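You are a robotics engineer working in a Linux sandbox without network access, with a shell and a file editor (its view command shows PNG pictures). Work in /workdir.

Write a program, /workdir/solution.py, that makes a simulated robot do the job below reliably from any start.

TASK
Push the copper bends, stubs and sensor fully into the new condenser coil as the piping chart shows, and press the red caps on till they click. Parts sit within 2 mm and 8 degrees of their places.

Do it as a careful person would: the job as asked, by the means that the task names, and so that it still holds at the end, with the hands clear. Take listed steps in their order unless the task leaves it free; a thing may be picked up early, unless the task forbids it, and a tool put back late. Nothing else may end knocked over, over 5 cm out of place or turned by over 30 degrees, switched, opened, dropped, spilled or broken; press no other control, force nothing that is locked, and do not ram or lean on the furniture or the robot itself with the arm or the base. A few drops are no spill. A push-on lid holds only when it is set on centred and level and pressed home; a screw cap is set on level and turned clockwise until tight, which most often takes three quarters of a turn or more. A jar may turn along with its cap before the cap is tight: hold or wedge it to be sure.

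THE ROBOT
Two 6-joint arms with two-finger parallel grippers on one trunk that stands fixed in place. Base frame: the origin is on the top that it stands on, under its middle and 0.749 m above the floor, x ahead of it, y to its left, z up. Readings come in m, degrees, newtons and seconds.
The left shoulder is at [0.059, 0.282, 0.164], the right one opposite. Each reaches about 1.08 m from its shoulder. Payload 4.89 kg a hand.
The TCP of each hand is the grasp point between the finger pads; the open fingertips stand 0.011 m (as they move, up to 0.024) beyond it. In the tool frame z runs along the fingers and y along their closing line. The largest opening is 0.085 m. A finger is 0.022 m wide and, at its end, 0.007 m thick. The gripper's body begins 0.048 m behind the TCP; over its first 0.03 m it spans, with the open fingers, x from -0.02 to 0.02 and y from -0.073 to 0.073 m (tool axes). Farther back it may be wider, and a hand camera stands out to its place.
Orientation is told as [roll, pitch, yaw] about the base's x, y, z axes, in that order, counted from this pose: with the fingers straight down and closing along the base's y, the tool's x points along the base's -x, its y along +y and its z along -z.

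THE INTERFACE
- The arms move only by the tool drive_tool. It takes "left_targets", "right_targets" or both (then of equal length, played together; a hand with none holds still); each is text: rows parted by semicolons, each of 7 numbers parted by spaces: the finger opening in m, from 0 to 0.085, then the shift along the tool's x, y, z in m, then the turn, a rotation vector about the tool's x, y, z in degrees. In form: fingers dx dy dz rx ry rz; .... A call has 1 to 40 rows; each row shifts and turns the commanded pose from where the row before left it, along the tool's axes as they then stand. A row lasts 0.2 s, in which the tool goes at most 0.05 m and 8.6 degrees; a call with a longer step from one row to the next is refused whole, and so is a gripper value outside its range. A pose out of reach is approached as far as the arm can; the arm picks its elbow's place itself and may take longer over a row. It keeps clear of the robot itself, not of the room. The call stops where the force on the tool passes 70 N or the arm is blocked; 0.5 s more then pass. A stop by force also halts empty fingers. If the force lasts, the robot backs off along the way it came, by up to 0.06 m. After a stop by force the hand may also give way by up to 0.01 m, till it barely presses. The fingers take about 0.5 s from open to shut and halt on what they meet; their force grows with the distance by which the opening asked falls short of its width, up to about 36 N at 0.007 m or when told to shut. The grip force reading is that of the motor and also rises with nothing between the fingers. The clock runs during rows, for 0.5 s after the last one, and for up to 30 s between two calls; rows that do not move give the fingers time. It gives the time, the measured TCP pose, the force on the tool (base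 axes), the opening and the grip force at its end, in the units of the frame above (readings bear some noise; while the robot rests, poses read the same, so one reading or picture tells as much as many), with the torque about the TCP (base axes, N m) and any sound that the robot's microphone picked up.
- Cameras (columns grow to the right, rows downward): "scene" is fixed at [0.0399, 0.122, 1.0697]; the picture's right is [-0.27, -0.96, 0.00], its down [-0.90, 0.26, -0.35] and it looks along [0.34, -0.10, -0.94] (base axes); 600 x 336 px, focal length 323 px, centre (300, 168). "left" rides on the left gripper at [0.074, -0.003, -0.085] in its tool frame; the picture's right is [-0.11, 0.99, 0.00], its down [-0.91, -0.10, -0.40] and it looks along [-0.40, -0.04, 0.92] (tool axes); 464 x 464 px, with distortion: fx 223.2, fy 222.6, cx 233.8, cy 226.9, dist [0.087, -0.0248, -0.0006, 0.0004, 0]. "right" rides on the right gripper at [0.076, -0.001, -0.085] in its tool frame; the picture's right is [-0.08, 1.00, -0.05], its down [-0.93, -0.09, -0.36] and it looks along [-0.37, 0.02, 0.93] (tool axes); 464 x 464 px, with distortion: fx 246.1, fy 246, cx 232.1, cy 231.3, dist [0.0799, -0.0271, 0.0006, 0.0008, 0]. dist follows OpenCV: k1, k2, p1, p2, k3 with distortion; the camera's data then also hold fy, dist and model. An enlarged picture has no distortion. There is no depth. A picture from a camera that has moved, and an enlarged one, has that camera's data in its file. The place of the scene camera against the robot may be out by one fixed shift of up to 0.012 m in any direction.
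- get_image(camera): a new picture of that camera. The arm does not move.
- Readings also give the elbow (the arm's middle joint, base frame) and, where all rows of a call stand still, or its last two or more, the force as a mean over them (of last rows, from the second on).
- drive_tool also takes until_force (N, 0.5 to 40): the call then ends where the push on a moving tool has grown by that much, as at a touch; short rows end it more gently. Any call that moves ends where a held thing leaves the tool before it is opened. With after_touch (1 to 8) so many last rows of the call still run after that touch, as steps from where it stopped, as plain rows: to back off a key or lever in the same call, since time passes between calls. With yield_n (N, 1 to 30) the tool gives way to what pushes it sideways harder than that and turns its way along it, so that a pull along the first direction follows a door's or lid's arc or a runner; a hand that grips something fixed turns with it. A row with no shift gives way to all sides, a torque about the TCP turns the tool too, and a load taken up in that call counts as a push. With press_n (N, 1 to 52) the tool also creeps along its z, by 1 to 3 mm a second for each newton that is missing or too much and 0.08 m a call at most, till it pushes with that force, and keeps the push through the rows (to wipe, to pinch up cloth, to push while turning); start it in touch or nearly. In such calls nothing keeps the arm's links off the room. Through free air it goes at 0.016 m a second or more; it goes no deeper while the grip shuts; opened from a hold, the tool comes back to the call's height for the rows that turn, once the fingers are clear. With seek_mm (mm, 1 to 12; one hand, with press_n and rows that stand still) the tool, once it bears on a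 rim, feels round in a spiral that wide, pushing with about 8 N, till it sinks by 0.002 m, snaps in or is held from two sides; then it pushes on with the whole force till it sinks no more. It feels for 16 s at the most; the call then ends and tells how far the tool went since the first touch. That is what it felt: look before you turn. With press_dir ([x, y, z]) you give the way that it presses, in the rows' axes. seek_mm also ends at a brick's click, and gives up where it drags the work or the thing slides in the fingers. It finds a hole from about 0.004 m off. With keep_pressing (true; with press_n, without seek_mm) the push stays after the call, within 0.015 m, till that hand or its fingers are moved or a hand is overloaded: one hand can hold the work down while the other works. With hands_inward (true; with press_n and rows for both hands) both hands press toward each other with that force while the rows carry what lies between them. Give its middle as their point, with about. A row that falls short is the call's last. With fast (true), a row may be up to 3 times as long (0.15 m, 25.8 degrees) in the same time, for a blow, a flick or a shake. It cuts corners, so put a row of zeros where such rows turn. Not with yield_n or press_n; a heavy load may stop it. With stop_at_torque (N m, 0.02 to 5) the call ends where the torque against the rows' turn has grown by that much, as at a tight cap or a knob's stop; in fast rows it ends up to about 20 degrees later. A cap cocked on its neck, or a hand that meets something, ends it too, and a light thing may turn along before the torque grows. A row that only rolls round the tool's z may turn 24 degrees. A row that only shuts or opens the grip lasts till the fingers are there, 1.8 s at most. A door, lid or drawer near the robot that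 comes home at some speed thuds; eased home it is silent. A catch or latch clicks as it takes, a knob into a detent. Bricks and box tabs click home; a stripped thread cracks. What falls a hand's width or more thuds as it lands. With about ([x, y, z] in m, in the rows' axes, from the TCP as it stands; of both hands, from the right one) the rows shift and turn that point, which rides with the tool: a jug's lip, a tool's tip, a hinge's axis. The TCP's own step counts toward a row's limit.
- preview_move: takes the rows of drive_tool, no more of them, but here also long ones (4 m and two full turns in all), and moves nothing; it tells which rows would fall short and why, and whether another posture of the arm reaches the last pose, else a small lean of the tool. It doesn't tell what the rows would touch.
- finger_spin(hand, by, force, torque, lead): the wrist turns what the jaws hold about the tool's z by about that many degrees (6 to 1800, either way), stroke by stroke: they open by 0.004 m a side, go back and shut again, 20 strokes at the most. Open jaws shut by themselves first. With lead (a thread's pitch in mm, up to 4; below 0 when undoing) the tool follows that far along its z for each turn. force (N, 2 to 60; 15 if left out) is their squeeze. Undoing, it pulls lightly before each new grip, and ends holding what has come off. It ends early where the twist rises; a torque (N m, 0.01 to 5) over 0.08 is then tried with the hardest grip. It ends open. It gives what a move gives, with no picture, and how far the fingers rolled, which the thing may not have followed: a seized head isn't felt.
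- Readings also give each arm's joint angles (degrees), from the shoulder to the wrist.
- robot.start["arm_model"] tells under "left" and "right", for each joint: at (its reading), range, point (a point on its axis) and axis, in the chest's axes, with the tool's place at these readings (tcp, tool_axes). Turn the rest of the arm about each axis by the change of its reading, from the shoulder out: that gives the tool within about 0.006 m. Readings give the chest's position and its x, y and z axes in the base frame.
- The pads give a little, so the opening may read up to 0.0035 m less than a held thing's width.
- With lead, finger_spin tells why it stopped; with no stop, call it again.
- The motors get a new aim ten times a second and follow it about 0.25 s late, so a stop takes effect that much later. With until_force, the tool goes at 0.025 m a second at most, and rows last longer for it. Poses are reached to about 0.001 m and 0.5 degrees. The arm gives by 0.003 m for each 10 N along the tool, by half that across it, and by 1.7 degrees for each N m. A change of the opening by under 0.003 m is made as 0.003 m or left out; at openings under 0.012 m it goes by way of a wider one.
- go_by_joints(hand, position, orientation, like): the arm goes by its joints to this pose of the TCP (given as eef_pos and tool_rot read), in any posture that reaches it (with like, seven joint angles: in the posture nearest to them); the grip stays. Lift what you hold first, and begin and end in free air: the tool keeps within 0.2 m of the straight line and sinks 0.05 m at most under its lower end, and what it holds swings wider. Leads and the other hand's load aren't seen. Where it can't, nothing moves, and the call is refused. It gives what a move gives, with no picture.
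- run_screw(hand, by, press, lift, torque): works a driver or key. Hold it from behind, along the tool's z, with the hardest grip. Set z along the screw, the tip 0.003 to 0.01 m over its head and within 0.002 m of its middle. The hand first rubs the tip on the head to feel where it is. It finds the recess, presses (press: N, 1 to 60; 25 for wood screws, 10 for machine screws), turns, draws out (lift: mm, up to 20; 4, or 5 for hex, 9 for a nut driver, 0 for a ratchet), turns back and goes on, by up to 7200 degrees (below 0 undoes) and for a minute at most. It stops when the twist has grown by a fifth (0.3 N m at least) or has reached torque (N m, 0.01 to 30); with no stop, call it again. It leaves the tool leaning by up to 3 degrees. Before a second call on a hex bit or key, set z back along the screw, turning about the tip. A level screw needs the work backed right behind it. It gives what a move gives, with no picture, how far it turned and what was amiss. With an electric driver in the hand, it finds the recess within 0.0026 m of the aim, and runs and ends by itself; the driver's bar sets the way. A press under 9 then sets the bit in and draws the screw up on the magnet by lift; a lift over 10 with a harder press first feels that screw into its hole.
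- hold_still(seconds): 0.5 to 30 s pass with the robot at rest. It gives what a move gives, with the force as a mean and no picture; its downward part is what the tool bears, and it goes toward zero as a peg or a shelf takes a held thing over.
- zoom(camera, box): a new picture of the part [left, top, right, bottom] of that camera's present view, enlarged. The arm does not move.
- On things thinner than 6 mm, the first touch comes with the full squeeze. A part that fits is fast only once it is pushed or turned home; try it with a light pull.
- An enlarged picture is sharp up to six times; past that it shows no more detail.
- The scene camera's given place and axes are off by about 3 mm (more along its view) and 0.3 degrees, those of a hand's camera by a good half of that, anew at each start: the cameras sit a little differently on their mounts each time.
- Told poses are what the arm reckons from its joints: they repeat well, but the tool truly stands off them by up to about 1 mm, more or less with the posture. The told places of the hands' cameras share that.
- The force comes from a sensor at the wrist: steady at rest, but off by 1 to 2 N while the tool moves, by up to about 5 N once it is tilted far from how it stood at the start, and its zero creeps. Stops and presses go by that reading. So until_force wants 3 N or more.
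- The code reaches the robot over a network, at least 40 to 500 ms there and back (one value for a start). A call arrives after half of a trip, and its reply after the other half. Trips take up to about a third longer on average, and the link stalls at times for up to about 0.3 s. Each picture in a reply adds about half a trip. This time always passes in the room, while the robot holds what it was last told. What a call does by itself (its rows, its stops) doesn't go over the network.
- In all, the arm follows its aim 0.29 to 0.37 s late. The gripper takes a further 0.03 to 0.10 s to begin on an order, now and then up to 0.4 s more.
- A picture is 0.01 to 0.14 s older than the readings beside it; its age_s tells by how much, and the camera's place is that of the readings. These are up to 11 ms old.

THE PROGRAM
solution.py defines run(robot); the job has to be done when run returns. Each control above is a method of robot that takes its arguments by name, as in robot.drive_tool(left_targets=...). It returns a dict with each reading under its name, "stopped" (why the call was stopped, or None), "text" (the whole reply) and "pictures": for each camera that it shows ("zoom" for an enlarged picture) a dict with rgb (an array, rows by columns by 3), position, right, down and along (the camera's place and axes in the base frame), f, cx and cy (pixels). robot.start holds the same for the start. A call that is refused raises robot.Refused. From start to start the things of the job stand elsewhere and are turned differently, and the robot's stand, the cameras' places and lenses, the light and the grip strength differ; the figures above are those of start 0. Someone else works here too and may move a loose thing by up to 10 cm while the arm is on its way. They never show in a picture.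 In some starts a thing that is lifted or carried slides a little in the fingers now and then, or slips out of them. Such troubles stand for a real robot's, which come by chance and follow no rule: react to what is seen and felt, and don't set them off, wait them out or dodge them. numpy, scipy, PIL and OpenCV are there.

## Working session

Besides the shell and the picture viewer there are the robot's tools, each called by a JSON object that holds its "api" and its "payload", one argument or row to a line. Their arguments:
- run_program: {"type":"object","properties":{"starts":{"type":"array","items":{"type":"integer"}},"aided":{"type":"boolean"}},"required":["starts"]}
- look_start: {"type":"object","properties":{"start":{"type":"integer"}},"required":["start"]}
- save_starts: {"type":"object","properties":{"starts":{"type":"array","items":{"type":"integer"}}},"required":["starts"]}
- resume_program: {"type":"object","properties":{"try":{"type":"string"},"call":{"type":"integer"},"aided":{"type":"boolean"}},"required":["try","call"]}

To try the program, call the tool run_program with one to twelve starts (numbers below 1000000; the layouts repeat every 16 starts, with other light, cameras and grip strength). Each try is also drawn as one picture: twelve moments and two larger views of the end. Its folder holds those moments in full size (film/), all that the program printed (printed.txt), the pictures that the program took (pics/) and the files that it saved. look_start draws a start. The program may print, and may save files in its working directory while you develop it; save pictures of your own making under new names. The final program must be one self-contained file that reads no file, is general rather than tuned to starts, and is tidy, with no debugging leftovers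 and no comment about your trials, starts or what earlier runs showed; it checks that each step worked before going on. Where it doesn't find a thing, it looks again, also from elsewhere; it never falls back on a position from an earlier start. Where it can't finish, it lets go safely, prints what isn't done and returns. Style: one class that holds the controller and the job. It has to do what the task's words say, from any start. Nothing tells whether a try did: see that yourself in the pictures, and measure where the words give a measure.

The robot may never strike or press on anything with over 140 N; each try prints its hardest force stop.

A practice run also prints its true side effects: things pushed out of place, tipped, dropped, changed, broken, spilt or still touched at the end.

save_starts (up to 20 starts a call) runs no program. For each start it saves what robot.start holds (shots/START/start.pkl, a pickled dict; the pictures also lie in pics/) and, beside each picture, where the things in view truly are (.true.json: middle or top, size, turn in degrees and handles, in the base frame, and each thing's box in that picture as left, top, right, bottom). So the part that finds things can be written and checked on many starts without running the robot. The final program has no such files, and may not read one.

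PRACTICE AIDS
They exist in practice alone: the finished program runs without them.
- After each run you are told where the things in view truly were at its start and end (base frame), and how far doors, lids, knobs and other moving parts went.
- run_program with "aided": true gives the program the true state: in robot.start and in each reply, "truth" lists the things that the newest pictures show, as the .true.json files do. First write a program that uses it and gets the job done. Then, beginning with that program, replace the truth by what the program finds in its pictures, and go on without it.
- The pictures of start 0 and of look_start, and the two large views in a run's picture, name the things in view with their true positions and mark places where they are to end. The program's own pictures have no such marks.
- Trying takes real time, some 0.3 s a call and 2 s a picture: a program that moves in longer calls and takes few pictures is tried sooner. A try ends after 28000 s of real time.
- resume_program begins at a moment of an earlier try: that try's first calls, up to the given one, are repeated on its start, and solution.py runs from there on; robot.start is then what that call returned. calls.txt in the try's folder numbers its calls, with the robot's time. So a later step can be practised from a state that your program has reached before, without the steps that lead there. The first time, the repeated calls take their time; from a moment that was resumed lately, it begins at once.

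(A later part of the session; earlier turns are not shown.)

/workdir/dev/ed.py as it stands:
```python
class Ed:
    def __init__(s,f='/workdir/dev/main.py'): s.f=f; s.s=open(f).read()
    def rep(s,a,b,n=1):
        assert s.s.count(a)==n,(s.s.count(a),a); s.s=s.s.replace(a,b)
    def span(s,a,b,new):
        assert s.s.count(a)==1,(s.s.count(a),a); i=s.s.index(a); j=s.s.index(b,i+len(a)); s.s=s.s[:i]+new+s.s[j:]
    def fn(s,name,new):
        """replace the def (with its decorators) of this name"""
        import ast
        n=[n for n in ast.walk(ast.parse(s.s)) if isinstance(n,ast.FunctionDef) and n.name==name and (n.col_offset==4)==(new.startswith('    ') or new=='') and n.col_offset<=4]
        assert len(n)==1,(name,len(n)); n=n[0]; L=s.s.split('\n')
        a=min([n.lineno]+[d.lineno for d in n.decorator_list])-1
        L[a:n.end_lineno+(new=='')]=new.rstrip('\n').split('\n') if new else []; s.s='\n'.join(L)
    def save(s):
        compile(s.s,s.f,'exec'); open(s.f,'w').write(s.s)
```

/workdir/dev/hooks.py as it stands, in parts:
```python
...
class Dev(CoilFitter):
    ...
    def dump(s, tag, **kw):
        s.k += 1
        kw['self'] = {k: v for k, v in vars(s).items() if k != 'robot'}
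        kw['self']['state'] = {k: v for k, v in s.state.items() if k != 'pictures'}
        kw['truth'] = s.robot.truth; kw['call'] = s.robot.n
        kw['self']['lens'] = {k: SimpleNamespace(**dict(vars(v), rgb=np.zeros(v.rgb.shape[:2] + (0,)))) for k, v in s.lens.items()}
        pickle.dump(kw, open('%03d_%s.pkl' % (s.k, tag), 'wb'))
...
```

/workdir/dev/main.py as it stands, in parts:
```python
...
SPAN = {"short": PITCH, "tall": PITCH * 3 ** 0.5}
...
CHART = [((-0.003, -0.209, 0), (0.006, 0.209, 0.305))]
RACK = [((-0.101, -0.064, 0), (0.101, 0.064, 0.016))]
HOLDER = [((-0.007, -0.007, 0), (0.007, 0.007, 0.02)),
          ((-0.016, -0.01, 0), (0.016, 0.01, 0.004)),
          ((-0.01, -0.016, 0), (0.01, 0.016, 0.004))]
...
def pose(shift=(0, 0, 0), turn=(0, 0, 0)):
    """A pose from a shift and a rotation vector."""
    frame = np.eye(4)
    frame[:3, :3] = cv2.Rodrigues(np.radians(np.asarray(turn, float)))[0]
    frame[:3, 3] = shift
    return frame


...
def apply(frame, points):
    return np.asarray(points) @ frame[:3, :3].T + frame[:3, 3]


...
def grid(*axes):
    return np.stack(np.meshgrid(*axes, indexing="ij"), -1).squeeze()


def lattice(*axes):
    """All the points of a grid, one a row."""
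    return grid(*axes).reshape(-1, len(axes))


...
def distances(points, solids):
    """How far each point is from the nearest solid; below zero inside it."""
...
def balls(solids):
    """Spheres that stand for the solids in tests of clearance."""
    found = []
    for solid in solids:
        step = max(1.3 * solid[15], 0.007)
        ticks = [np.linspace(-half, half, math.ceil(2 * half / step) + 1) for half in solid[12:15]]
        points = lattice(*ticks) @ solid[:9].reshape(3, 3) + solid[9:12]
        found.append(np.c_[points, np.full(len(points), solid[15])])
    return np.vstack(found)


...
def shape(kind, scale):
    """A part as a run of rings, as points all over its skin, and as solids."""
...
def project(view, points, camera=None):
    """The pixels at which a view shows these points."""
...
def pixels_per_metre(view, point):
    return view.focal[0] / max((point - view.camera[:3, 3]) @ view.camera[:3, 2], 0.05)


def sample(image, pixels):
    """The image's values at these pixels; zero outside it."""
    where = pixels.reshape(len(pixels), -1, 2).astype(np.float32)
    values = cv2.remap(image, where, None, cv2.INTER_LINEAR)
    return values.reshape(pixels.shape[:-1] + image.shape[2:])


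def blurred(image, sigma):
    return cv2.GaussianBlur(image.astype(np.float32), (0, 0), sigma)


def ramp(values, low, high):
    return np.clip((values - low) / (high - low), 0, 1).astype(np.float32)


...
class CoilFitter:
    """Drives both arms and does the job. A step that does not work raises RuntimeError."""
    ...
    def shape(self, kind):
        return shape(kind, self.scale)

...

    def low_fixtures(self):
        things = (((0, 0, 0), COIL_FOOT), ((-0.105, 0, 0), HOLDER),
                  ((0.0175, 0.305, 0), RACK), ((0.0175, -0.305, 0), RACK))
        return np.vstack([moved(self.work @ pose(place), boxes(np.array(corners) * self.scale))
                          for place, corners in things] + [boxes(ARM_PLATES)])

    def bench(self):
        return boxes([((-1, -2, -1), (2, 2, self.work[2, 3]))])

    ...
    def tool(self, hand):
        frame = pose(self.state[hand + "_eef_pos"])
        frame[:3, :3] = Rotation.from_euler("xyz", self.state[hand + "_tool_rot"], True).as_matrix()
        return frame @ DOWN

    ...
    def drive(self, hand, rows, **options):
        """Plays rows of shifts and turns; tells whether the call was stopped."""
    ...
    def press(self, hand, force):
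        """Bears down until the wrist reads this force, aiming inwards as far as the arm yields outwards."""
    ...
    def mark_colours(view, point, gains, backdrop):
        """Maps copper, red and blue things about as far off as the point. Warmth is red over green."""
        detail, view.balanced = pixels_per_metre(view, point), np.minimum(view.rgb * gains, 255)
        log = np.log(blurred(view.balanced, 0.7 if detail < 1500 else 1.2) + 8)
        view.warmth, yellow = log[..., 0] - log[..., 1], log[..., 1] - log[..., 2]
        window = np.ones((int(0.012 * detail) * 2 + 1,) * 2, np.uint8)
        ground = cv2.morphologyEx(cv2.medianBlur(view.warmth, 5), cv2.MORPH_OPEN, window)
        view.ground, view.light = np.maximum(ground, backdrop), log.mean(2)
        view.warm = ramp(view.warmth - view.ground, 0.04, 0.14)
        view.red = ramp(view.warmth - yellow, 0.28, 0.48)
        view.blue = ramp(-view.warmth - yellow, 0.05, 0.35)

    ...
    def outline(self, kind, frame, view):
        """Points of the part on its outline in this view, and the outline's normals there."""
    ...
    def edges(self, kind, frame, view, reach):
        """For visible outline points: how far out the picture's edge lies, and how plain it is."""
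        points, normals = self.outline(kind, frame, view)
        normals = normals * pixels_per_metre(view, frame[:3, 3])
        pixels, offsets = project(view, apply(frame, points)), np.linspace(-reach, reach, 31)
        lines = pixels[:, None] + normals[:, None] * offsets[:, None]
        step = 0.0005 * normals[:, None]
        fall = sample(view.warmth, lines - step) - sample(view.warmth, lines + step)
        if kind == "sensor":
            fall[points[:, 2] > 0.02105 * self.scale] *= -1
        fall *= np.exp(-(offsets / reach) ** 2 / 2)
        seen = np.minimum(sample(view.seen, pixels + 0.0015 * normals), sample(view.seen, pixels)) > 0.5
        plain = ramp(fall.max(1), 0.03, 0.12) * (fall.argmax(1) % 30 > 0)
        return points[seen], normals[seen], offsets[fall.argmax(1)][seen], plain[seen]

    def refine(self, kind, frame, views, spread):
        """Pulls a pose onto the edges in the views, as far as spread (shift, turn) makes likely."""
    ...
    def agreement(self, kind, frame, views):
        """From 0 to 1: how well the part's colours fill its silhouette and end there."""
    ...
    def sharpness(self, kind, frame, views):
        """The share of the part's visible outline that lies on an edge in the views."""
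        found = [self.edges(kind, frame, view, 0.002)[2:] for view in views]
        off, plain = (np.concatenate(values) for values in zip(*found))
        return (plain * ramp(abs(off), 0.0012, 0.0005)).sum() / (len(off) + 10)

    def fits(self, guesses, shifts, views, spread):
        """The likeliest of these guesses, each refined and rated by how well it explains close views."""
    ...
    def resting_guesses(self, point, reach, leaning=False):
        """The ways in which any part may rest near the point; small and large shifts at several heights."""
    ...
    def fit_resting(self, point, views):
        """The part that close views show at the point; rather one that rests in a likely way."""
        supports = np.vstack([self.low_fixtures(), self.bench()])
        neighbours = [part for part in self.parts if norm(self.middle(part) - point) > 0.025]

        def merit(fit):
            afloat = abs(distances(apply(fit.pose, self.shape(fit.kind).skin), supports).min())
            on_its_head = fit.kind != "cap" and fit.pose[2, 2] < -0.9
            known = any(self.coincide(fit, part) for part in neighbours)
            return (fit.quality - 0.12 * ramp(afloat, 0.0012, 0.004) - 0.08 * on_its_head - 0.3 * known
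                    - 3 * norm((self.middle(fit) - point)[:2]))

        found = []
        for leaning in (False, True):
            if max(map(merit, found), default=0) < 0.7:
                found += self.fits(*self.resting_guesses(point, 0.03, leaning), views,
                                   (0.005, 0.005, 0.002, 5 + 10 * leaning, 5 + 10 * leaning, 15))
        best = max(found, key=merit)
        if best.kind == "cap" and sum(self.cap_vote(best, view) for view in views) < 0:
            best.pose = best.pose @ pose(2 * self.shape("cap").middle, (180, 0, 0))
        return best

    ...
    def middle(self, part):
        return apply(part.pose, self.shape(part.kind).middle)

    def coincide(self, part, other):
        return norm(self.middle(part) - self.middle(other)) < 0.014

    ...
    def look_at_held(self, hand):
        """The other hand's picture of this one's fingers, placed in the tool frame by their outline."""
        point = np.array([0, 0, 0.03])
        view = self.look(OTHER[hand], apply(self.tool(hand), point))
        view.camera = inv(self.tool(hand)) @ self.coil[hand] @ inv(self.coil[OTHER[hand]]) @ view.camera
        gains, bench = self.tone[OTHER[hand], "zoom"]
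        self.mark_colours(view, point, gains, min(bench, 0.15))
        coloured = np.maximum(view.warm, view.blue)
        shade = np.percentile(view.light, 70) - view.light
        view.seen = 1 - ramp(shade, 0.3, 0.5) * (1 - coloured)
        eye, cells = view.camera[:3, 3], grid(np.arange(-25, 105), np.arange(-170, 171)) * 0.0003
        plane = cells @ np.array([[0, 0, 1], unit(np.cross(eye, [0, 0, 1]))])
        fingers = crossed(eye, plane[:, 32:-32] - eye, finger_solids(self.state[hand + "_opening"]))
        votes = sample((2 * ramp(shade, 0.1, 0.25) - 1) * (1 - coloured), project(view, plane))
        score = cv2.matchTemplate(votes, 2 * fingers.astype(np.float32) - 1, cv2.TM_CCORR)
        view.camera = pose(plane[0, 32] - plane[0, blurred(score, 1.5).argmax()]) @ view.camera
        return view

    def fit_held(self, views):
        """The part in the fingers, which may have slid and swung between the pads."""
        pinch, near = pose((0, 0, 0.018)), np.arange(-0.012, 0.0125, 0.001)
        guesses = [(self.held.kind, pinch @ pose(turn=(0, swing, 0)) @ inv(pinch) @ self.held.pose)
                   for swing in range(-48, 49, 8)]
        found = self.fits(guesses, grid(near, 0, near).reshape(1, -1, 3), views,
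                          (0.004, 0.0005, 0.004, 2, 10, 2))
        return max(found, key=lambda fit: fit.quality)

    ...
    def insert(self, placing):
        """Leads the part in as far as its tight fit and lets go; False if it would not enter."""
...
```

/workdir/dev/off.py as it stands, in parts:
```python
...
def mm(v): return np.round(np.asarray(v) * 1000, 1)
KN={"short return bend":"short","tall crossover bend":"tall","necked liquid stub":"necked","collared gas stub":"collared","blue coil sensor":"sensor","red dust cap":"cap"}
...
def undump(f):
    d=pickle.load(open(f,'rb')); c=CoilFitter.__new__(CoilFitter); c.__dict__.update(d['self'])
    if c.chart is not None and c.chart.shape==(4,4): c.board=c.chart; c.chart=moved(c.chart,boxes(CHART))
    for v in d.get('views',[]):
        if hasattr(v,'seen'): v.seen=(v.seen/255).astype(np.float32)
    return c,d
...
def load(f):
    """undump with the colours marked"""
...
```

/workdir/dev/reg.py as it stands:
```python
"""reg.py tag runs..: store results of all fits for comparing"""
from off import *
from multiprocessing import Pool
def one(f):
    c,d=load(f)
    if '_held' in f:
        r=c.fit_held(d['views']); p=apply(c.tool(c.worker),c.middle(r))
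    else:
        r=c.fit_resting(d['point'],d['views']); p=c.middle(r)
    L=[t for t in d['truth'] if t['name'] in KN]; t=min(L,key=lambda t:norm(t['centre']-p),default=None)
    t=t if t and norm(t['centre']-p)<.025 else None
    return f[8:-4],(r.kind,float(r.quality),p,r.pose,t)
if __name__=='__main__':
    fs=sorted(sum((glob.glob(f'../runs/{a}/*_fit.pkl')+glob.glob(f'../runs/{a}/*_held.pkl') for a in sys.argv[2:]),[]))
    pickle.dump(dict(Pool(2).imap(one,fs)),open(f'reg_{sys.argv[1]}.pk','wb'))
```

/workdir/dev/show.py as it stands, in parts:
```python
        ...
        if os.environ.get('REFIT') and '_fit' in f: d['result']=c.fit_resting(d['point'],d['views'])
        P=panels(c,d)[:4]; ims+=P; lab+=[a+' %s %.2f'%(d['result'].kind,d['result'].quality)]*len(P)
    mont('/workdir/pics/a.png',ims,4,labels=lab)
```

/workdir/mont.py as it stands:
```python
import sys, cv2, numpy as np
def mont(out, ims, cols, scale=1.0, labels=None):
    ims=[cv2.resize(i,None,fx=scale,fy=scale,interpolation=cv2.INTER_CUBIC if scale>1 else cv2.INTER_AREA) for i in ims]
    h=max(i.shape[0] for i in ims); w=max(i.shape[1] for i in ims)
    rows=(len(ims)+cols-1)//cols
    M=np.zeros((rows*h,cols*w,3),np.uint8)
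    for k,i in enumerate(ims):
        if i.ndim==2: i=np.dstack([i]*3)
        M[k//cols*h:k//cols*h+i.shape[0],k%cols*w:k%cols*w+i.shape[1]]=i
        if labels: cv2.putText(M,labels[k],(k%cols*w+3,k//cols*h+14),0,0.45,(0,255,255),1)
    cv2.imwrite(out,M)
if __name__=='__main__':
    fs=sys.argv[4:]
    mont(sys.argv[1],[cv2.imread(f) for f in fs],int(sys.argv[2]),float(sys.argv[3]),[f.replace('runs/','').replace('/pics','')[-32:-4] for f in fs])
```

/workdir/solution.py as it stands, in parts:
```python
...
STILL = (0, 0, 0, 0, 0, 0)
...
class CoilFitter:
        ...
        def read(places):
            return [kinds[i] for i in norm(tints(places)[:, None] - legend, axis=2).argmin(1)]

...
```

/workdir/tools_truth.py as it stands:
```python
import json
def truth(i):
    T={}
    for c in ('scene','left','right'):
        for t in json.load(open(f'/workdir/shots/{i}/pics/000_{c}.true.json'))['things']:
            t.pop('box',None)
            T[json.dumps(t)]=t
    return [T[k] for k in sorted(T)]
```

View /workdir/pics/a.png

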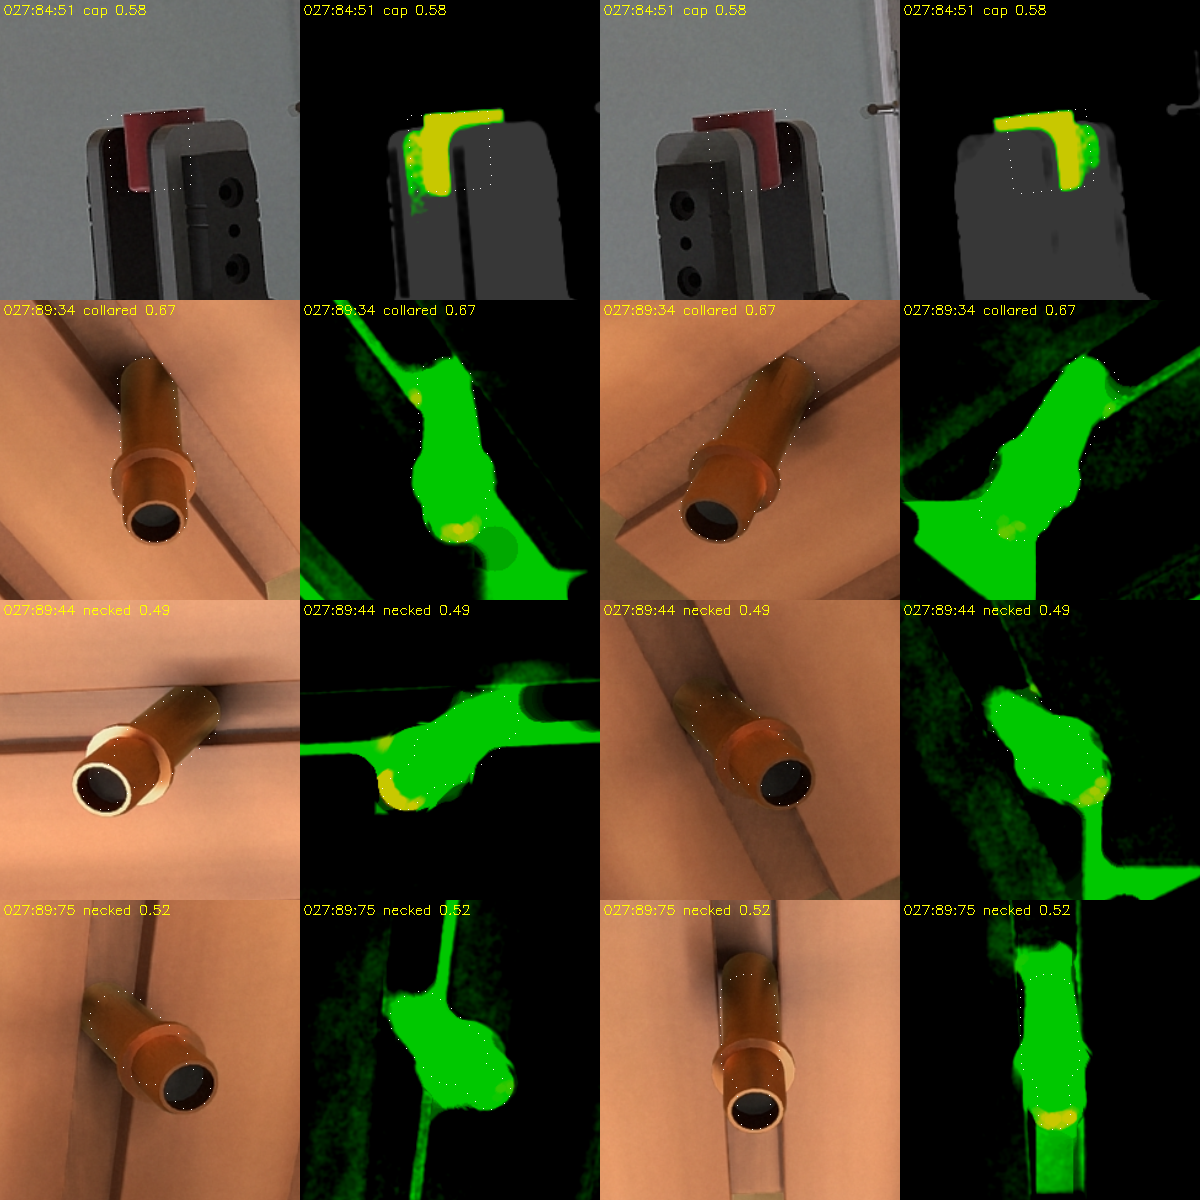

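```bash
cd /workdir/dev; cat > cand.py <<'E'
from off import *
for a in sys.argv[1:]:
    run,s,k=a.split(':'); f=glob.glob(f'/workdir/runs/{int(run):03d}_start{s}/{int(k):03d}_*.pkl')[0]; c,d=load(f); V=d['views']; print(a,c.tone)
    if '_held' in f:
        for sp in ((0.004, 0.0005, 0.004, 2, 10, 2),):
            F=c.refine(c.held.kind,c.held.pose,V,np.array(sp)); print(mm((F-c.held.pose)[:3,3]),c.agreement(c.held.kind,F,V),c.sharpness(c.held.kind,F,V))
        v=V[0]; p=project(v,apply(F,[[x,0,.01] for x in np.arange(-.018,0,.0015)])); print(sample(v.rgb,p).tolist(),sample(v.warmth,p))
        continue
    R=c.fits(*c.resting_guesses(d['point'],.03),V,(.005,.005,.002,5,5,15)); seen=set()
    for r in sorted(R,key=lambda r:-r.quality):
        key=(r.kind,round(r.pose[2,2]),round(r.pose[2,3]*400))
        if key not in seen and len(seen)<5: seen.add(key); print('  ',r.kind,'%.2f agr %.2f sh %.2f'%(r.quality,c.agreement(r.kind,r.pose,V),c.sharpness(r.kind,r.pose,V)),mm(apply(inv(c.work),r.pose[:3,3])),round(r.pose[2,2],2))
E
python3 cand.py 027:84:51 027:89:34 027:89:44 027:89:45 027:89:63 027:89:75 | cut -c1-420 | sed 's/{.*//'
```

```text
027:84:51 
[ 0.8 -0.3 -1.8] 0.60192245 0.8180736
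[[75, 76, 75], [86, 84, 85], [41, 39, 40], [15, 7, 7], [15, 7, 6], [15, 6, 6], [112, 63, 62], [104, 38, 40], [96, 35, 36], [55, 33, 34], [86, 87, 86], [85, 83, 85]] [0.0217 0.048  0.0827 0.4482 0.4162 0.4952 0.6432 0.9138 0.8855 0.4733 0.0331 0.0469]
027:89:34 
   collared 0.67 agr 0.64 sh 0.69 [  -9.1 -301.8    6.8] 1.0
   necked 0.58 agr 0.54 sh 0.62 [  -8.  -301.5   47.9] -1.0
   collared 0.57 agr 0.58 sh 0.57 [  -7.9 -301.8   56.5] -1.0
   necked 0.55 agr 0.54 sh 0.55 [  -8.4 -302.2   50.7] -1.0
   necked 0.54 agr 0.53 sh 0.56 [  -8.  -301.5   45.5] -1.0
027:89:44 
   necked 0.61 agr 0.61 sh 0.60 [  -8.1 -301.7   56.2] -1.0
   necked 0.59 agr 0.62 sh 0.55 [  -8.6 -300.2   52.9] -1.0
   collared 0.58 agr 0.69 sh 0.49 [  -7.9 -301.2    6.1] 1.0
   collared 0.57 agr 0.70 sh 0.47 [  -9.  -298.1    5. ] 1.0
   necked 0.55 agr 0.59 sh 0.52 [  -9.5 -297.6   48. ] -1.0
027:89:45 
   necked 0.58 agr 0.55 sh 0.62 [  -8.1 -301.7   56.4] -1.0
   collared 0.56 agr 0.63 sh 0.49 [  -8.6 -300.6    6.4] 1.0
   necked 0.55 agr 0.56 sh 0.54 [  -8.1 -301.6   53.3] -1.0
   collared 0.53 agr 0.58 sh 0.49 [  -8.1 -301.6   56.2] -1.0
   necked 0.49 agr 0.53 sh 0.45 [  -8.1 -301.3   47.2] -1.0
027:89:63 
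   collared 0.62 agr 0.70 sh 0.54 [ -10.2 -303.2    7.2] 1.0
   collared 0.61 agr 0.70 sh 0.54 [ -10.4 -304.1    5.1] 1.0
   collared 0.61 agr 0.64 sh 0.58 [  -8.1 -302.2   54.8] -1.0
   collared 0.60 agr 0.65 sh 0.56 [  -7.7 -301.9   56.2] -1.0
   necked 0.59 agr 0.59 sh 0.59 [  -8.  -301.8   56.6] -1.0
027:89:75 
   collared 0.62 agr 0.69 sh 0.56 [  -8.4 -303.2    6. ] 1.0
   collared 0.61 agr 0.65 sh 0.56 [  -8.1 -302.3   55.4] -1.0
   necked 0.59 agr 0.60 sh 0.58 [  -8.2 -301.9   56.2] -1.0
   necked 0.56 agr 0.62 sh 0.52 [  -8.1 -302.    53.2] -1.0
   necked 0.53 agr 0.58 sh 0.49 [  -8.2 -302.2   47. ] -1.0
```

```bash
cd /workdir/dev; cat > feat.py <<'E'
from off import *
from multiprocessing import Pool
def one(f):
    c,d=undump(f); r=d['result']; p=c.middle(r)
    t=min([t for t in d['truth'] if t['name'] in KN],key=lambda t:norm(t['centre']-p),default=None)
    if not t or norm(t['centre']-p)>.0025 or KN[t['name']]!=r.kind or r.kind in('cap','sensor'): return None
    out=[]
    for v in d['views']:
        L=np.log(blurred(v.balanced,1.2)+8); P,N=c.outline(r.kind,r.pose,v); N=N*pixels_per_metre(v,p); px=project(v,apply(r.pose,P))
        ok=np.minimum(sample(v.seen,px+.0015*N),sample(v.seen,px))>.5
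        out.append((sample(L,px-.0008*N)-sample(L,px+.0008*N))[ok])
    return f[12:19],r.quality,np.vstack(out),f
if __name__=='__main__':
    R=[r for r in Pool(2).imap(one,sorted(glob.glob('../runs/027_*/*_fit.pkl')+glob.glob('../runs/025_*/*_fit.pkl'))) if r]
    for s in sorted({r[0] for r in R}):
        D=np.vstack([r[2] for r in R if r[0]==s]); w=D[:,0]-D[:,1]; y=D[:,1]-D[:,2]; l=D.mean(1)
        print(s,'w',np.percentile(w,[5,15,50]).round(2),'y',np.percentile(y,[5,15,50]).round(2),'l',np.percentile(l,[5,50,85,95]).round(2),'| weak w: y',np.percentile(y[w<.06],[25,50,75]).round(2),'|l|',np.percentile(abs(l[w<.06]),[10,25,50]).round(2))
E
python3 feat.py
```

```text
start75 w [0.12 0.22 0.33] y [-0.09  0.12  0.35] l [-0.83 -0.3   0.03  0.56] | weak w: y [0.1  0.2  0.25] |l| [0.02 0.06 0.14]
start79 w [0.23 0.31 0.41] y [-0.08  0.04  0.32] l [-0.84 -0.37 -0.03  0.22] | weak w: y [-0.01  0.01  0.02] |l| [0.01 0.02 0.06]
start81 w [0.04 0.15 0.24] y [-0.04  0.09  0.27] l [-0.78 -0.4  -0.1   0.18] | weak w: y [-0.06  0.01  0.14] |l| [0.05 0.11 0.22]
start82 w [0.12 0.2  0.33] y [-0.04  0.03  0.21] l [-0.75 -0.35 -0.03  0.37] | weak w: y [-0.03  0.    0.02] |l| [0.04 0.1  0.25]
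start84 w [0.19 0.25 0.32] y [-0.    0.05  0.16] l [-0.56 -0.17  0.19  0.59] | weak w: y [-0.03 -0.    0.02] |l| [0.06 0.12 0.17]
start88 w [0.09 0.18 0.26] y [-0.02  0.03  0.16] l [-0.76 -0.41 -0.06  0.2 ] | weak w: y [0.   0.04 0.07] |l| [0.03 0.09 0.16]
start89 w [0.   0.08 0.23] y [0.01 0.11 0.32] l [-0.9  -0.35 -0.02  0.19] | weak w: y [0.05 0.13 0.22] |l| [0.03 0.1  0.25]
start90 w [-0.01  0.1   0.19] y [-0.02  0.05  0.25] l [-0.67 -0.28  0.09  0.4 ] | weak w: y [0.01 0.04 0.09] |l| [0.04 0.09 0.19]
start91 w [0.08 0.19 0.29] y [0.01 0.09 0.21] l [-0.72 -0.28  0.01  0.28] | weak w: y [-0.03  0.09  0.18] |l| [0.04 0.09 0.15]
start92 w [0.1  0.2  0.34] y [-0.03  0.04  0.2 ] l [-0.71 -0.18  0.16  0.45] | weak w: y [-0.05  0.    0.05] |l| [0.02 0.08 0.19]
start93 w [0.19 0.26 0.35] y [0.08 0.2  0.41] l [-0.96 -0.53 -0.1   0.37] | weak w: y [-0.03  0.    0.04] |l| [0.05 0.09 0.17]
start94 w [0.07 0.12 0.29] y [0.1  0.21 0.37] l [-0.86 -0.47 -0.01  0.33] | weak w: y [-0.    0.04  0.21] |l| [0.05 0.08 0.23]
start95 w [0.04 0.16 0.26] y [0.01 0.1  0.3 ] l [-0.81 -0.44 -0.09  0.22] | weak w: y [-0.01  0.02  0.08] |l| [0.01 0.05 0.13]
```

```bash
cd /workdir/dev; cat > feat2.py <<'E'
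from off import *
from multiprocessing import Pool
VAR=[(0,0,0),(.3,0,0),(.5,0,0),(.5,1,0),(.3,0,1),(.5,0,1),(.8,0,1)]
def one(f):
    c,d=undump(f); r=d['result']; p=c.middle(r)
    t=min([t for t in d['truth'] if t['name'] in KN],key=lambda t:norm(t['centre']-p),default=None)
    if not t or norm((t['centre']-p)[:2])>.0025: return None
    k=KN[t['name']]; F=r.pose
    if k in('cap','sensor'): return None
    if k!=r.kind or norm(t['centre']-p)>.003:
        if k in SPAN or t['tilt']>2: return None
        F=pose(t['centre']-c.shape(k).middle)
    c,d=load(f); V=d['views']; rng=np.random.default_rng(1); m=c.shape(k).middle
    F=F@pose(m)@pose(rng.normal(0,.001,3),rng.normal(0,2,3))@pose(-m); B=[]
    for v in V:
        L=np.log(blurred(v.balanced,1.2)+8); y=L[...,1]-L[...,2]; raw=L[...,0]-L[...,1]; add=ramp(v.warmth-raw,0,.05)
        n=int(.012*pixels_per_metre(v,p))*2+1; g=cv2.medianBlur(np.clip(y*100+100,0,255).astype(np.uint8),min(2*n+1,201))/100.-1
        B.append((v.warmth.copy(),y,add,g.astype(np.float32)))
    out=[]
    for a,floor,patch in VAR:
        for v,(w,y,add,g) in zip(V,B):
            yy=np.maximum(y,g) if floor else y
            if patch: yy=y+add*np.maximum(g+.2-y,0)
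            v.warmth=(w+a*yy)/(1+.5*a)
        G=c.refine(k,F,V,np.array((.005,.005,.002,5,5,15)))
        out.append([c.sharpness(k,G,V),*mm(apply(G,m)-t['centre']),np.degrees(np.arccos(min(1,G[2,2])))-t['tilt']])
    return f[8:19],np.array(out)
if __name__=='__main__':
    R=[r for r in Pool(2).imap(one,sorted(sum((glob.glob(f'../runs/{x}_*/*_fit.pkl') for x in('027','025','018')),[]))) if r]
    for s in {r[0] for r in R}:
        med=np.median([r[1][:,1:4] for r in R if r[0]==s],0)
        for r in R:
            if r[0]==s: r[1][:,1:4]-=med
    A=np.array([r[1] for r in R]); print(len(A))
    for i,v in enumerate(VAR): print(v,'sharp',np.percentile(A[:,i,0],[0,1,3,10,50]).round(2),'err',np.percentile(norm(A[:,i,1:4],axis=1),[50,90,99,100]).round(2),'tilt',np.percentile(abs(A[:,i,4]),[50,90,99]).round(1))
E
time python3 feat2.py
```

```text
404
(0, 0, 0) sharp [0.38 0.47 0.58 0.67 0.91] err [0.72 1.37 2.06 2.77] tilt [0.6 1.7 3.7]
(0.3, 0, 0) sharp [0.46 0.52 0.63 0.71 0.91] err [0.71 1.38 2.11 2.76] tilt [0.6 1.5 3.4]
(0.5, 0, 0) sharp [0.46 0.56 0.64 0.72 0.91] err [0.71 1.37 1.93 2.69] tilt [0.6 1.5 3. ]
(0.5, 1, 0) sharp [0.45 0.54 0.64 0.72 0.91] err [0.7  1.38 2.01 2.72] tilt [0.6 1.5 3. ]
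(0.3, 0, 1) sharp [0.43 0.52 0.63 0.7  0.91] err [0.72 1.38 1.98 2.69] tilt [0.6 1.6 3.4]
(0.5, 0, 1) sharp [0.45 0.55 0.62 0.71 0.9 ] err [0.72 1.4  2.19 2.72] tilt [0.6 1.5 3.3]
(0.8, 0, 1) sharp [0.43 0.52 0.61 0.71 0.9 ] err [0.73 1.38 2.11 2.98] tilt [0.6 1.6 3.2]
real	1m4.432s
user	2m2.434s
sys	0m4.341s
```

```bash
cd /workdir/dev; cat > /tmp/e.py <<'E'
import sys; sys.path.insert(0,'/workdir/dev')
from ed import Ed
e=Ed()
e.rep('''RACK = [((-0.101, -0.064, 0), (0.101, 0.064, 0.016))]
''','''RACK = [((-0.101, -0.064, 0), (0.101, 0.064, 0.016))]
RACK_UNDER_GROOVES = [((-0.101, -0.064, 0), (0.101, 0.064, 0.008))]
''')
e.rep('''    def low_fixtures(self):
''','''    def low_fixtures(self, rack=RACK):
''')
e.rep("((0.0175, 0.305, 0), RACK), ((0.0175, -0.305, 0), RACK))","((0.0175, 0.305, 0), rack), ((0.0175, -0.305, 0), rack))")
e.span('''        supports = np.vstack([self.low_fixtures(), self.bench()])
''','''        found = []
''','''        supports = [np.vstack([self.low_fixtures(rack), self.bench()]) for rack in (RACK, RACK_UNDER_GROOVES)]
        neighbours = [part for part in self.parts if norm(self.middle(part) - point) > 0.025]

        def merit(fit):
            skin = apply(fit.pose, self.shape(fit.kind).skin)
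            afloat = ramp(min(abs(distances(skin, solids).min()) for solids in supports), 0.0012, 0.004)
            on_its_head = fit.kind != "cap" and fit.pose[2, 2] < -0.9
            surplus = all(slot.filled for slot in self.slots if slot.kind == fit.kind)
            known = any(self.coincide(fit, part) for part in neighbours)
            return (fit.quality - 0.12 * afloat - 0.08 * on_its_head - 0.15 * surplus - 0.3 * known
                    - 3 * norm((self.middle(fit) - point)[:2]))

''')
e.rep("view.warmth, yellow = log[..., 0]","view.warmth, view.yellow = log[..., 0]")
e.rep("ramp(view.warmth - yellow, 0.28, 0.48)","ramp(view.warmth - view.yellow, 0.28, 0.48)")
e.rep("ramp(-view.warmth - yellow, 0.05, 0.35)","ramp(-view.warmth - view.yellow, 0.05, 0.35)")
e.rep('''        fall = sample(view.warmth, lines - step) - sample(view.warmth, lines + step)
''','''        warmer, yellower = (sample(image, lines - step) - sample(image, lines + step)
                            for image in (view.warmth, view.yellow))
        fall = warmer if kind == "cap" else 0.8 * warmer + 0.4 * yellower
''')
e.rep('''        coloured = np.maximum(view.warm, view.blue)
''','''        # The pads mirror the part, but dimly.
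        glow = blurred(view.balanced[..., 0], 1) + 1
        view.warm *= ramp(glow / np.average(glow, weights=view.warm + 1e-6), 0.2, 0.4)
        coloured = np.maximum(view.warm, view.blue)
''')
e.rep('''        found = self.fits(guesses, grid(near, 0, near).reshape(1, -1, 3), views,
                          (0.004, 0.0005, 0.004, 2, 10, 2))
''','''        shifts = np.array([share * lattice(near, 0, near) for share in (0.12, 1)])
        found = self.fits(guesses, shifts, views, (0.004, 0.0005, 0.004, 2, 10, 2))
''')
e.save()
E
cp main_v12.py main.py; python3 /tmp/e.py; awk 'length>110' main.py
cat > reg0.py <<'E'
"""reg0.py tag runs..: the stored results"""
from off import *
O={}
for f in sorted(sum((glob.glob(f'../runs/{a}/*_fit.pkl')+glob.glob(f'../runs/{a}/*_held.pkl') for a in sys.argv[2:]),[])):
    c,d=undump(f); r=d['result']; p=apply(c.tool(c.worker),c.middle(r)) if '_held' in f else c.middle(r)
    t=min([t for t in d['truth'] if t['name'] in KN],key=lambda t:norm(t['centre']-p),default=None)
    O[f[8:-4]]=(r.kind,float(r.quality),p,r.pose,t if t and norm(t['centre']-p)<.025 else None)
O.update(pickle.load(open('reg_new.pk','rb'))); pickle.dump(O,open(f'reg_{sys.argv[1]}.pk','wb'))
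E
python3 reg0.py old '027_*'; (python3 reg.py new '018_*' '025_*' '023_*' '027_*' > /tmp/reg.txt 2>&1; touch /tmp/reg.done) > /dev/null 2>&1 &
cd /workdir; cat dev/main.py > solution.py; cat >> solution.py <<'E'

def run(robot):
    c = CoilFitter.__new__(CoilFitter); c.robot = robot; c.state = robot.start; h = "right"
    c.gap = {h: 0}; c.held = None; c.clicks = 0; c.aim = {h: c.tool(h)}
    def show(): print(c.state[h + "_eef_pos"], c.state[h + "_tool_rot"], c.state[h + "_wrist_force"], c.state[h + "_joint angles"], c.state["t"], str(c.state["stopped"])[:150])
    show(); drive = c.drive
    def d(hand, rows, **k):
        r = drive(hand, rows, **k); print(len(rows), np.round(np.sum(rows, 0) * 1000, 1)); show(); return r
    c.drive = d; c.press(h, 52)
    raise KeyError("deliberate end of probe")
E
sed -n 249,257p runs/027_start75/calls.txt
```

```text
249 489.4 s drive_tool
250 490.7 s drive_tool
251 492.2 s drive_tool
252 493.2 s drive_tool
253 495.5 s drive_tool
254 498.2 s drive_tool
255 499.8 s drive_tool
256 501.3 s drive_tool
257 506.5 s drive_tool
```

{"api": "resume_program", "payload": {
  "try": "027_start75",
  "call": 253
}}

```text
start 75: the program crashed; ended at 500 s after 2 calls; force stops 1, the hardest at 70 N; side effects: short bend is still touched; picture: runs/028_start75/film.png
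truly, at the start (base frame, m): short return bend middle [0.342, 0.142, 0.012], turned -9.0 degrees; short return bend middle [0.248, 0.151, 0.012], turned 155.0 degrees; short return bend middle [0.525, 0.02, 0.012], turned -163.0 degrees; short return bend middle [0.405, -0.197, 0.012], turned -6.0 degrees; short return bend middle [0.28, -0.729, 0.012], turned 39.0 degrees; short return bend middle [0.455, -0.404, 0.012], turned -104.0 degrees; short return bend middle [0.211, -0.334, 0.012], turned 104.0 degrees; short return bend middle [0.32, -0.507, 0.012], turned 155.0 degrees; tall crossover bend middle [0.383, 0.017, 0.028], turned -96.0 degrees; necked liquid stub middle [0.437, -0.101, 0.015], turned -61.0 degrees; collared gas stub middle [0.396, -0.245, 0.018], turned -148.0 degrees; tall crossover bend middle [0.324, -0.59, 0.028], turned -96.0 degrees; necked liquid stub middle [0.168, -0.672, 0.015], turned -171.0 degrees; collared gas stub middle [0.464, -0.578, 0.018], turned -30.0 degrees; blue coil sensor middle [0.386, -0.353, 0.014], turned -62.0 degrees; red dust cap middle [0.236, -0.148, 0.002], turned -50.0 degrees
truly, at the end (base frame, m): short return bend middle [0.342, 0.142, 0.012], turned -9.0 degrees; short return bend middle [0.248, 0.151, 0.012], turned 155.0 degrees; short return bend middle [0.293, -0.454, 0.099], turned 144.0 degrees; short return bend middle [0.306, -0.314, 0.099], turned -155.0 degrees; short return bend middle [0.313, -0.251, 0.099], turned 24.0 degrees; short return bend middle [0.31, -0.416, 0.099], turned -96.0 degrees; short return bend middle [0.317, -0.204, 0.099], turned 144.0 degrees; short return bend middle [0.301, -0.36, 0.099], turned 144.0 degrees; tall crossover bend middle [0.383, 0.017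, 0.028], turned -96.0 degrees; necked liquid stub middle [0.437, -0.101, 0.015], turned -61.0 degrees; collared gas stub middle [0.396, -0.245, 0.018], turned -148.0 degrees; necked liquid stub middle [0.168, -0.672, 0.015], turned -171.0 degrees; blue coil sensor middle [0.386, -0.353, 0.014], turned -62.0 degrees; red dust cap middle [0.236, -0.148, 0.002], turned -50.0 degrees; red dust cap middle [0.378, -0.423, 0.002], turned -44.0 degrees; piping chart middle [0.584, -0.316, 0.122], turned -97.0 degrees
[0.3122, -0.2504, 0.1402] [0.2, 0.1, 24.6] [-0.4, -0.3, 0.9] [7.5, -25.4, 0.0, 140.4, 114.8, 89.8, -17.0] 495.5 stopped in row 7 (right hand): the force on the tool changed by as much as was asked; the commanded pose now lies on the row's line, as far along as t
9 [ 2.  -0.4 11.5  0.   0.   0. ]
[0.3107, -0.2511, 0.1398] [0.2, -0.2, 24.6] [-5.1, -0.3, 26.1] [7.4, -25.9, 0.0, 140.7, 114.9, 89.8, -17.1] 498.2 None
5 [ 1.4 -0.3  7.8  0.   0.   0. ]
[0.3099, -0.2518, 0.1403] [0.1, -0.2, 24.5] [0.2, -0.9, 2.0] [7.3, -26.2, 0.0, 140.9, 114.8, 89.8, -17.2] 499.6 stopped in row 4 (right hand): the force on the tool passed its limit at 70 N (the readings are from after the stop); the commanded pose is now the me
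Traceback (most recent call last):
  File "solution.py", line 1848, in run
    raise KeyError("deliberate end of probe")
KeyError: 'deliberate end of probe'
```

```bash
cd /workdir; python3 - <<'E'
s=open('solution.py').read()
s=s.replace('''    c.drive = d; c.press(h, 52)
''','''    w = np.array([2, -0.4, 11.5, 0, 0, 0]) / 11500
    d(h, [w * 11.5 / 8] * 8 + [STILL])
    for i in range(2): d(h, [STILL] * 3)
    for i in range(9):
        if d(h, [w, STILL]): break
''')
open('solution.py','w').write(s)
E
```

```text
(no output)
```

{"api": "resume_program", "payload": {
  "try": "027_start75",
  "call": 253
}}

```text
start 75: the program crashed; ended at 513 s after 12 calls; force stops 0; side effects: short bend is still touched; picture: runs/029_start75/film.png
truly, at the start (base frame, m): short return bend middle [0.342, 0.142, 0.012], turned -9.0 degrees; short return bend middle [0.248, 0.151, 0.012], turned 155.0 degrees; short return bend middle [0.525, 0.02, 0.012], turned -163.0 degrees; short return bend middle [0.405, -0.197, 0.012], turned -6.0 degrees; short return bend middle [0.28, -0.729, 0.012], turned 39.0 degrees; short return bend middle [0.455, -0.404, 0.012], turned -104.0 degrees; short return bend middle [0.211, -0.334, 0.012], turned 104.0 degrees; short return bend middle [0.32, -0.507, 0.012], turned 155.0 degrees; tall crossover bend middle [0.383, 0.017, 0.028], turned -96.0 degrees; necked liquid stub middle [0.437, -0.101, 0.015], turned -61.0 degrees; collared gas stub middle [0.396, -0.245, 0.018], turned -148.0 degrees; tall crossover bend middle [0.324, -0.59, 0.028], turned -96.0 degrees; necked liquid stub middle [0.168, -0.672, 0.015], turned -171.0 degrees; collared gas stub middle [0.464, -0.578, 0.018], turned -30.0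 degrees; blue coil sensor middle [0.386, -0.353, 0.014], turned -62.0 degrees; red dust cap middle [0.236, -0.148, 0.002], turned -50.0 degrees
truly, at the end (base frame, m): short return bend middle [0.342, 0.142, 0.012], turned -9.0 degrees; short return bend middle [0.293, -0.454, 0.099], turned 144.0 degrees; short return bend middle [0.306, -0.314, 0.099], turned -155.0 degrees; short return bend middle [0.313, -0.251, 0.099], turned 24.0 degrees; short return bend middle [0.31, -0.416, 0.099], turned -96.0 degrees; short return bend middle [0.317, -0.204, 0.099], turned 144.0 degrees; short return bend middle [0.301, -0.36, 0.099], turned 144.0 degrees; tall crossover bend middle [0.383, 0.017, 0.028], turned -96.0 degrees; necked liquid stub middle [0.437, -0.101, 0.015], turned -61.0 degrees; collared gas stub middle [0.396, -0.245, 0.018], turned -148.0 degrees; tall crossover bend middle [0.324, -0.59, 0.028], turned -96.0 degrees; necked liquid stub middle [0.168, -0.672, 0.015], turned -171.0 degrees; collared gas stub middle [0.464, -0.578, 0.018], turned -30.0 degrees; blue coil sensor middle [0.386, -0.353, 0.014], turned -62.0 degrees; red dust cap middle [0.236, -0.148, 0.002], turned -50.0 degrees; red dust cap middle [0.378, -0.423, 0.002], turned -44.0 degrees
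[0.3122, -0.2504, 0.1402] [0.2, 0.1, 24.6] [-0.4, -0.3, 0.9] [7.5, -25.4, 0.0, 140.4, 114.8, 89.8, -17.0] 495.5 stopped in row 7 (right hand): the force on the tool changed by as much as was asked; the commanded pose now lies on the row's line, as far along as t
9 [ 2.  -0.4 11.5  0.   0.   0. ]
[0.312, -0.2508, 0.1397] [0.3, -0.3, 24.6] [-3.2, 2.0, 27.4] [7.3, -25.8, 0.0, 140.7, 115.2, 89.6, -17.3] 498.2 None
3 [0 0 0 0 0 0]
[0.3119, -0.2511, 0.1394] [0.2, -0.3, 24.5] [-3.8, 1.0, 29.2] [7.3, -25.8, 0.0, 140.8, 115.2, 89.7, -17.3] 499.6 None
3 [0 0 0 0 0 0]
[0.312, -0.2511, 0.1394] [0.2, -0.3, 24.5] [-4.0, 1.5, 28.5] [7.3, -25.8, 0.0, 140.8, 115.2, 89.7, -17.3] 501.1 None
2 [ 0.2 -0.   1.   0.   0.   0. ]
[0.312, -0.2512, 0.1394] [0.2, -0.3, 24.5] [-4.2, 0.9, 29.4] [7.3, -25.8, 0.0, 140.8, 115.2, 89.7, -17.3] 502.4 None
2 [ 0.2 -0.   1.   0.   0.   0. ]
[0.312, -0.2516, 0.1394] [0.3, -0.4, 24.5] [-5.4, 2.4, 34.9] [7.1, -25.9, 0.0, 140.8, 115.2, 89.6, -17.4] 503.6 None
2 [ 0.2 -0.   1.   0.   0.   0. ]
[0.3117, -0.2515, 0.1394] [0.2, -0.4, 24.5] [-5.7, 1.0, 36.3] [7.2, -25.9, 0.0, 140.8, 115.2, 89.7, -17.3] 504.9 None
2 [ 0.2 -0.   1.   0.   0.   0. ]
[0.3114, -0.2516, 0.1396] [0.2, -0.3, 24.6] [-5.2, 0.1, 32.7] [7.2, -25.9, 0.0, 140.8, 115.1, 89.7, -17.3] 506.2 None
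2 [ 0.2 -0.   1.   0.   0.   0. ]
[0.3105, -0.252, 0.1396] [0.2, -0.1, 24.6] [-11.4, -0.9, 45.2] [7.3, -26.0, 0.0, 140.8, 114.9, 89.8, -17.3] 507.4 None
2 [ 0.2 -0.   1.   0.   0.   0. ]
[0.3105, -0.2519, 0.1395] [0.1, -0.2, 24.6] [-12.3, -2.2, 44.2] [7.3, -26.0, 0.0, 140.9, 115.0, 89.8, -17.2] 508.7 None
2 [ 0.2 -0.   1.   0.   0.   0. ]
[0.3105, -0.2521, 0.1395] [0.3, -0.3, 24.5] [-11.2, 1.0, 46.6] [7.1, -26.2, 0.0, 141.0, 115.0, 89.6, -17.4] 510.0 None
2 [ 0.2 -0.   1.   0.   0.   0. ]
[0.3104, -0.252, 0.1395] [0.1, -0.4, 24.5] [-11.0, -1.6, 49.3] [7.3, -26.2, 0.0, 141.0, 115.2, 89.8, -17.2] 511.3 None
2 [ 0.2 -0.   1.   0.   0.   0. ]
[0.3105, -0.2521, 0.1395] [0.2, -0.4, 24.5] [-12.4, 0.9, 52.3] [7.1, -26.2, 0.0, 141.0, 115.1, 89.6, -17.4] 512.6 None
Traceback (most recent call last):
  File "solution.py", line 1852, in run
    raise KeyError("deliberate end of probe")
KeyError: 'deliberate end of probe'
```

```bash
cd /workdir/dev; cp main_v11.py ../solution.py; for i in $(seq 56); do [ -f /tmp/reg.done ] && break; sleep 10; done; ls /tmp/reg.done; cat /tmp/reg.txt
```

```text
/tmp/reg.done
```

```bash
cd /workdir/dev; cat > regc.py <<'E'
from off import *
A,B=[pickle.load(open(f'reg_{t}.pk','rb')) for t in sys.argv[1:3]]
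S={}
for f in B:
    if f not in A: continue
    a,b=A[f],B[f]
    if (a[4] or b[4] or max(a[1],b[1])>.5) and (a[0]!=b[0] or abs(a[1]-b[1])>.08 or norm(a[2]-b[2])>(.0008 if 'held' in f else .0016) or a[3][:3,2]@b[3][:3,2]<.997 or not b[4] and b[1]<.65):
        print(f,a[0],'%.2f'%a[1],b[0],'%.2f'%b[1],mm(b[2]-a[2]),'%.0f'%np.degrees(np.arccos(min(1,a[3][:3,2]@b[3][:3,2]))),(KN[b[4]['name']],mm(b[2]-b[4]['centre']).tolist()) if b[4] else mm(b[2]))
    if a[4] and b[4] and a[1]>.5: S.setdefault((f[:11],f[-4:]),[]).append([a[1],b[1],*(a[2]-a[4]['centre'])*1000,*(b[2]-b[4]['centre'])*1000])
for kind in ('_fit','held'):
    V=[np.array(v) for k,v in S.items() if k[1]==kind]; V=np.vstack([np.c_[v[:,:2],v[:,2:]-np.median(v[:,2:],0)] for v in V])
    for i in (0,1): print(kind,len(V),'q',np.percentile(V[:,i],[0,1,5,50]).round(2),'err',np.percentile(norm(V[:,2+3*i:5+3*i],axis=1),[50,90,99,100]).round(2),'xy',np.percentile(norm(V[:,2+3*i:4+3*i],axis=1),[50,90,99,100]).round(2))
E
python3 regc.py old new | cut -c1-150
```

```text
018_start41/032_fit collared 0.82 collared 0.74 [-0.1  0.1 -0.6] 0 ('collared', [-0.3, 0.2, -1.6])
018_start41/034_fit collared 0.70 collared 0.82 [-0.3 -0.3  0.6] 1 ('collared', [-0.5, 0.3, -0.8])
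018_start46/034_fit collared 0.62 collared 0.65 [ 0.9 -0.5  1.5] 1 ('collared', [-0.6, -0.5, -0.4])
018_start48/055_fit necked 0.51 cap 0.38 [-0.6  0.   3.6] 177 [239.3 448.7   1.1]
018_start48/056_fit necked 0.51 cap 0.40 [-1.3 -1.3  3.1] 176 [239.3 448.8   1.4]
018_start48/095_fit sensor 0.53 sensor 0.62 [0.4 0.1 0.3] 0 ('sensor', [-0.5, 0.5, 0.3])
027_start84/051_held cap 0.58 cap 0.70 [-3.5 -2.2  0.1] 0 ('cap', [-0.4, -1.2, 1.4])
027_start88/042_held cap 0.77 cap 0.78 [-0.6 -0.5 -0.1] 5 ('cap', [0.4, -1.0, -0.2])
027_start89/036_fit tall 0.49 tall 0.61 [-0.1  0.  -0.4] 1 ('tall', [-0.6, -0.1, -0.7])
027_start89/037_fit tall 0.55 tall 0.65 [ 0.  -0.1 -0.1] 0 ('tall', [-0.4, 0.0, -0.9])
027_start89/044_fit necked 0.49 collared 0.65 [ 0.1 -1.  -6.5] 4 ('collared', [0.0, 0.4, -1.4])
027_start89/045_fit necked 0.46 collared 0.62 [-0.  -0.5 -6.4] 1 ('collared', [0.0, 0.3, -1.5])
027_start89/062_fit necked 0.49 collared 0.67 [-0.5 -0.9 -6.4] 3 ('collared', [-0.4, -0.5, -1.7])
027_start89/063_fit collared 0.55 collared 0.69 [-1.5 -2.  -7.8] 3 ('collared', [-0.3, -0.4, -1.5])
027_start89/075_fit necked 0.52 collared 0.68 [ 0.4 -0.4 -7.2] 1 ('collared', [0.1, -0.5, -2.4])
027_start89/076_fit necked 0.50 collared 0.65 [ 0.2  0.1 -7.5] 2 ('collared', [0.1, -0.0, -2.4])
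027_start90/038_fit collared 0.56 collared 0.57 [-1.2 -1.7  1.5] 9 ('collared', [-0.0, -0.7, 0.2])
027_start94/026_fit tall 0.68 tall 0.77 [ 0.  0. -0.] 0 ('tall', [0.7, 0.2, -0.5])
027_start94/027_fit tall 0.63 tall 0.73 [ 0.   0.  -0.1] 0 ('tall', [0.8, 0.2, -0.6])
_fit 488 q [0.52 0.56 0.69 0.9 ] err [0.76 1.34 2.18 7.48] xy [0.51 0.94 1.54 1.99]
_fit 488 q [0.57 0.65 0.72 0.9 ] err [0.74 1.35 2.01 2.54] xy [0.51 0.93 1.42 1.95]
held 428 q [0.58 0.68 0.77 0.91] err [0.82 1.54 2.38 3.46] xy [0.58 1.11 1.77 3.03]
held 428 q [0.64 0.7  0.77 0.91] err [0.83 1.52 2.38 2.75] xy [0.57 1.11 1.68 2.11]
```

```bash
cd /workdir/dev; python3 - <<'E'
import pickle
B=pickle.load(open('reg_new.pk','rb'))
L=sorted((v[1],k,v[0]) for k,v in B.items() if v[4] or v[1]>.5)
print([(round(q,2),k,kind) for q,k,kind in L[:16]])
print('false',sorted([(round(v[1],2),k,v[0]) for k,v in B.items() if not v[4] and v[1]<.62])[-6:])
E
sed -i "s/        P=panels(c,d)\[:4\]/        if os.environ.get('REFIT') and '_held' in f: d['result']=c.fit_held(d['views'])\n        P=panels(c,d)[:4]/" show.py; REFIT=1 python3 show.py 027:90:38 027:88:42 027:84:51
```

```text
[(0.57, '027_start90/038_fit', 'collared'), (0.59, '027_start90/052_fit', 'collared'), (0.6, '018_start48/040_fit', 'sensor'), (0.61, '027_start89/036_fit', 'tall'), (0.62, '018_start48/095_fit', 'sensor'), (0.62, '027_start89/045_fit', 'collared'), (0.62, '027_start90/039_fit', 'collared'), (0.64, '018_start48/101_held', 'cap'), (0.65, '027_start89/044_fit', 'collared'), (0.65, '027_start89/037_fit', 'tall'), (0.65, '027_start90/053_fit', 'collared'), (0.65, '018_start46/034_fit', 'collared'), (0.65, '027_start89/076_fit', 'collared'), (0.66, '018_start62/036_fit', 'collared'), (0.66, '018_start48/041_fit', 'sensor'), (0.66, '027_start94/040_fit',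 'sensor')]
false [(0.44, '027_start89/055_fit', 'cap'), (0.44, '027_start89/092_fit', 'cap'), (0.44, '027_start94/035_fit', 'cap'), (0.45, '027_start84/089_fit', 'cap'), (0.47, '027_start94/036_fit', 'cap'), (0.48, '018_start58/044_fit', 'necked')]
```

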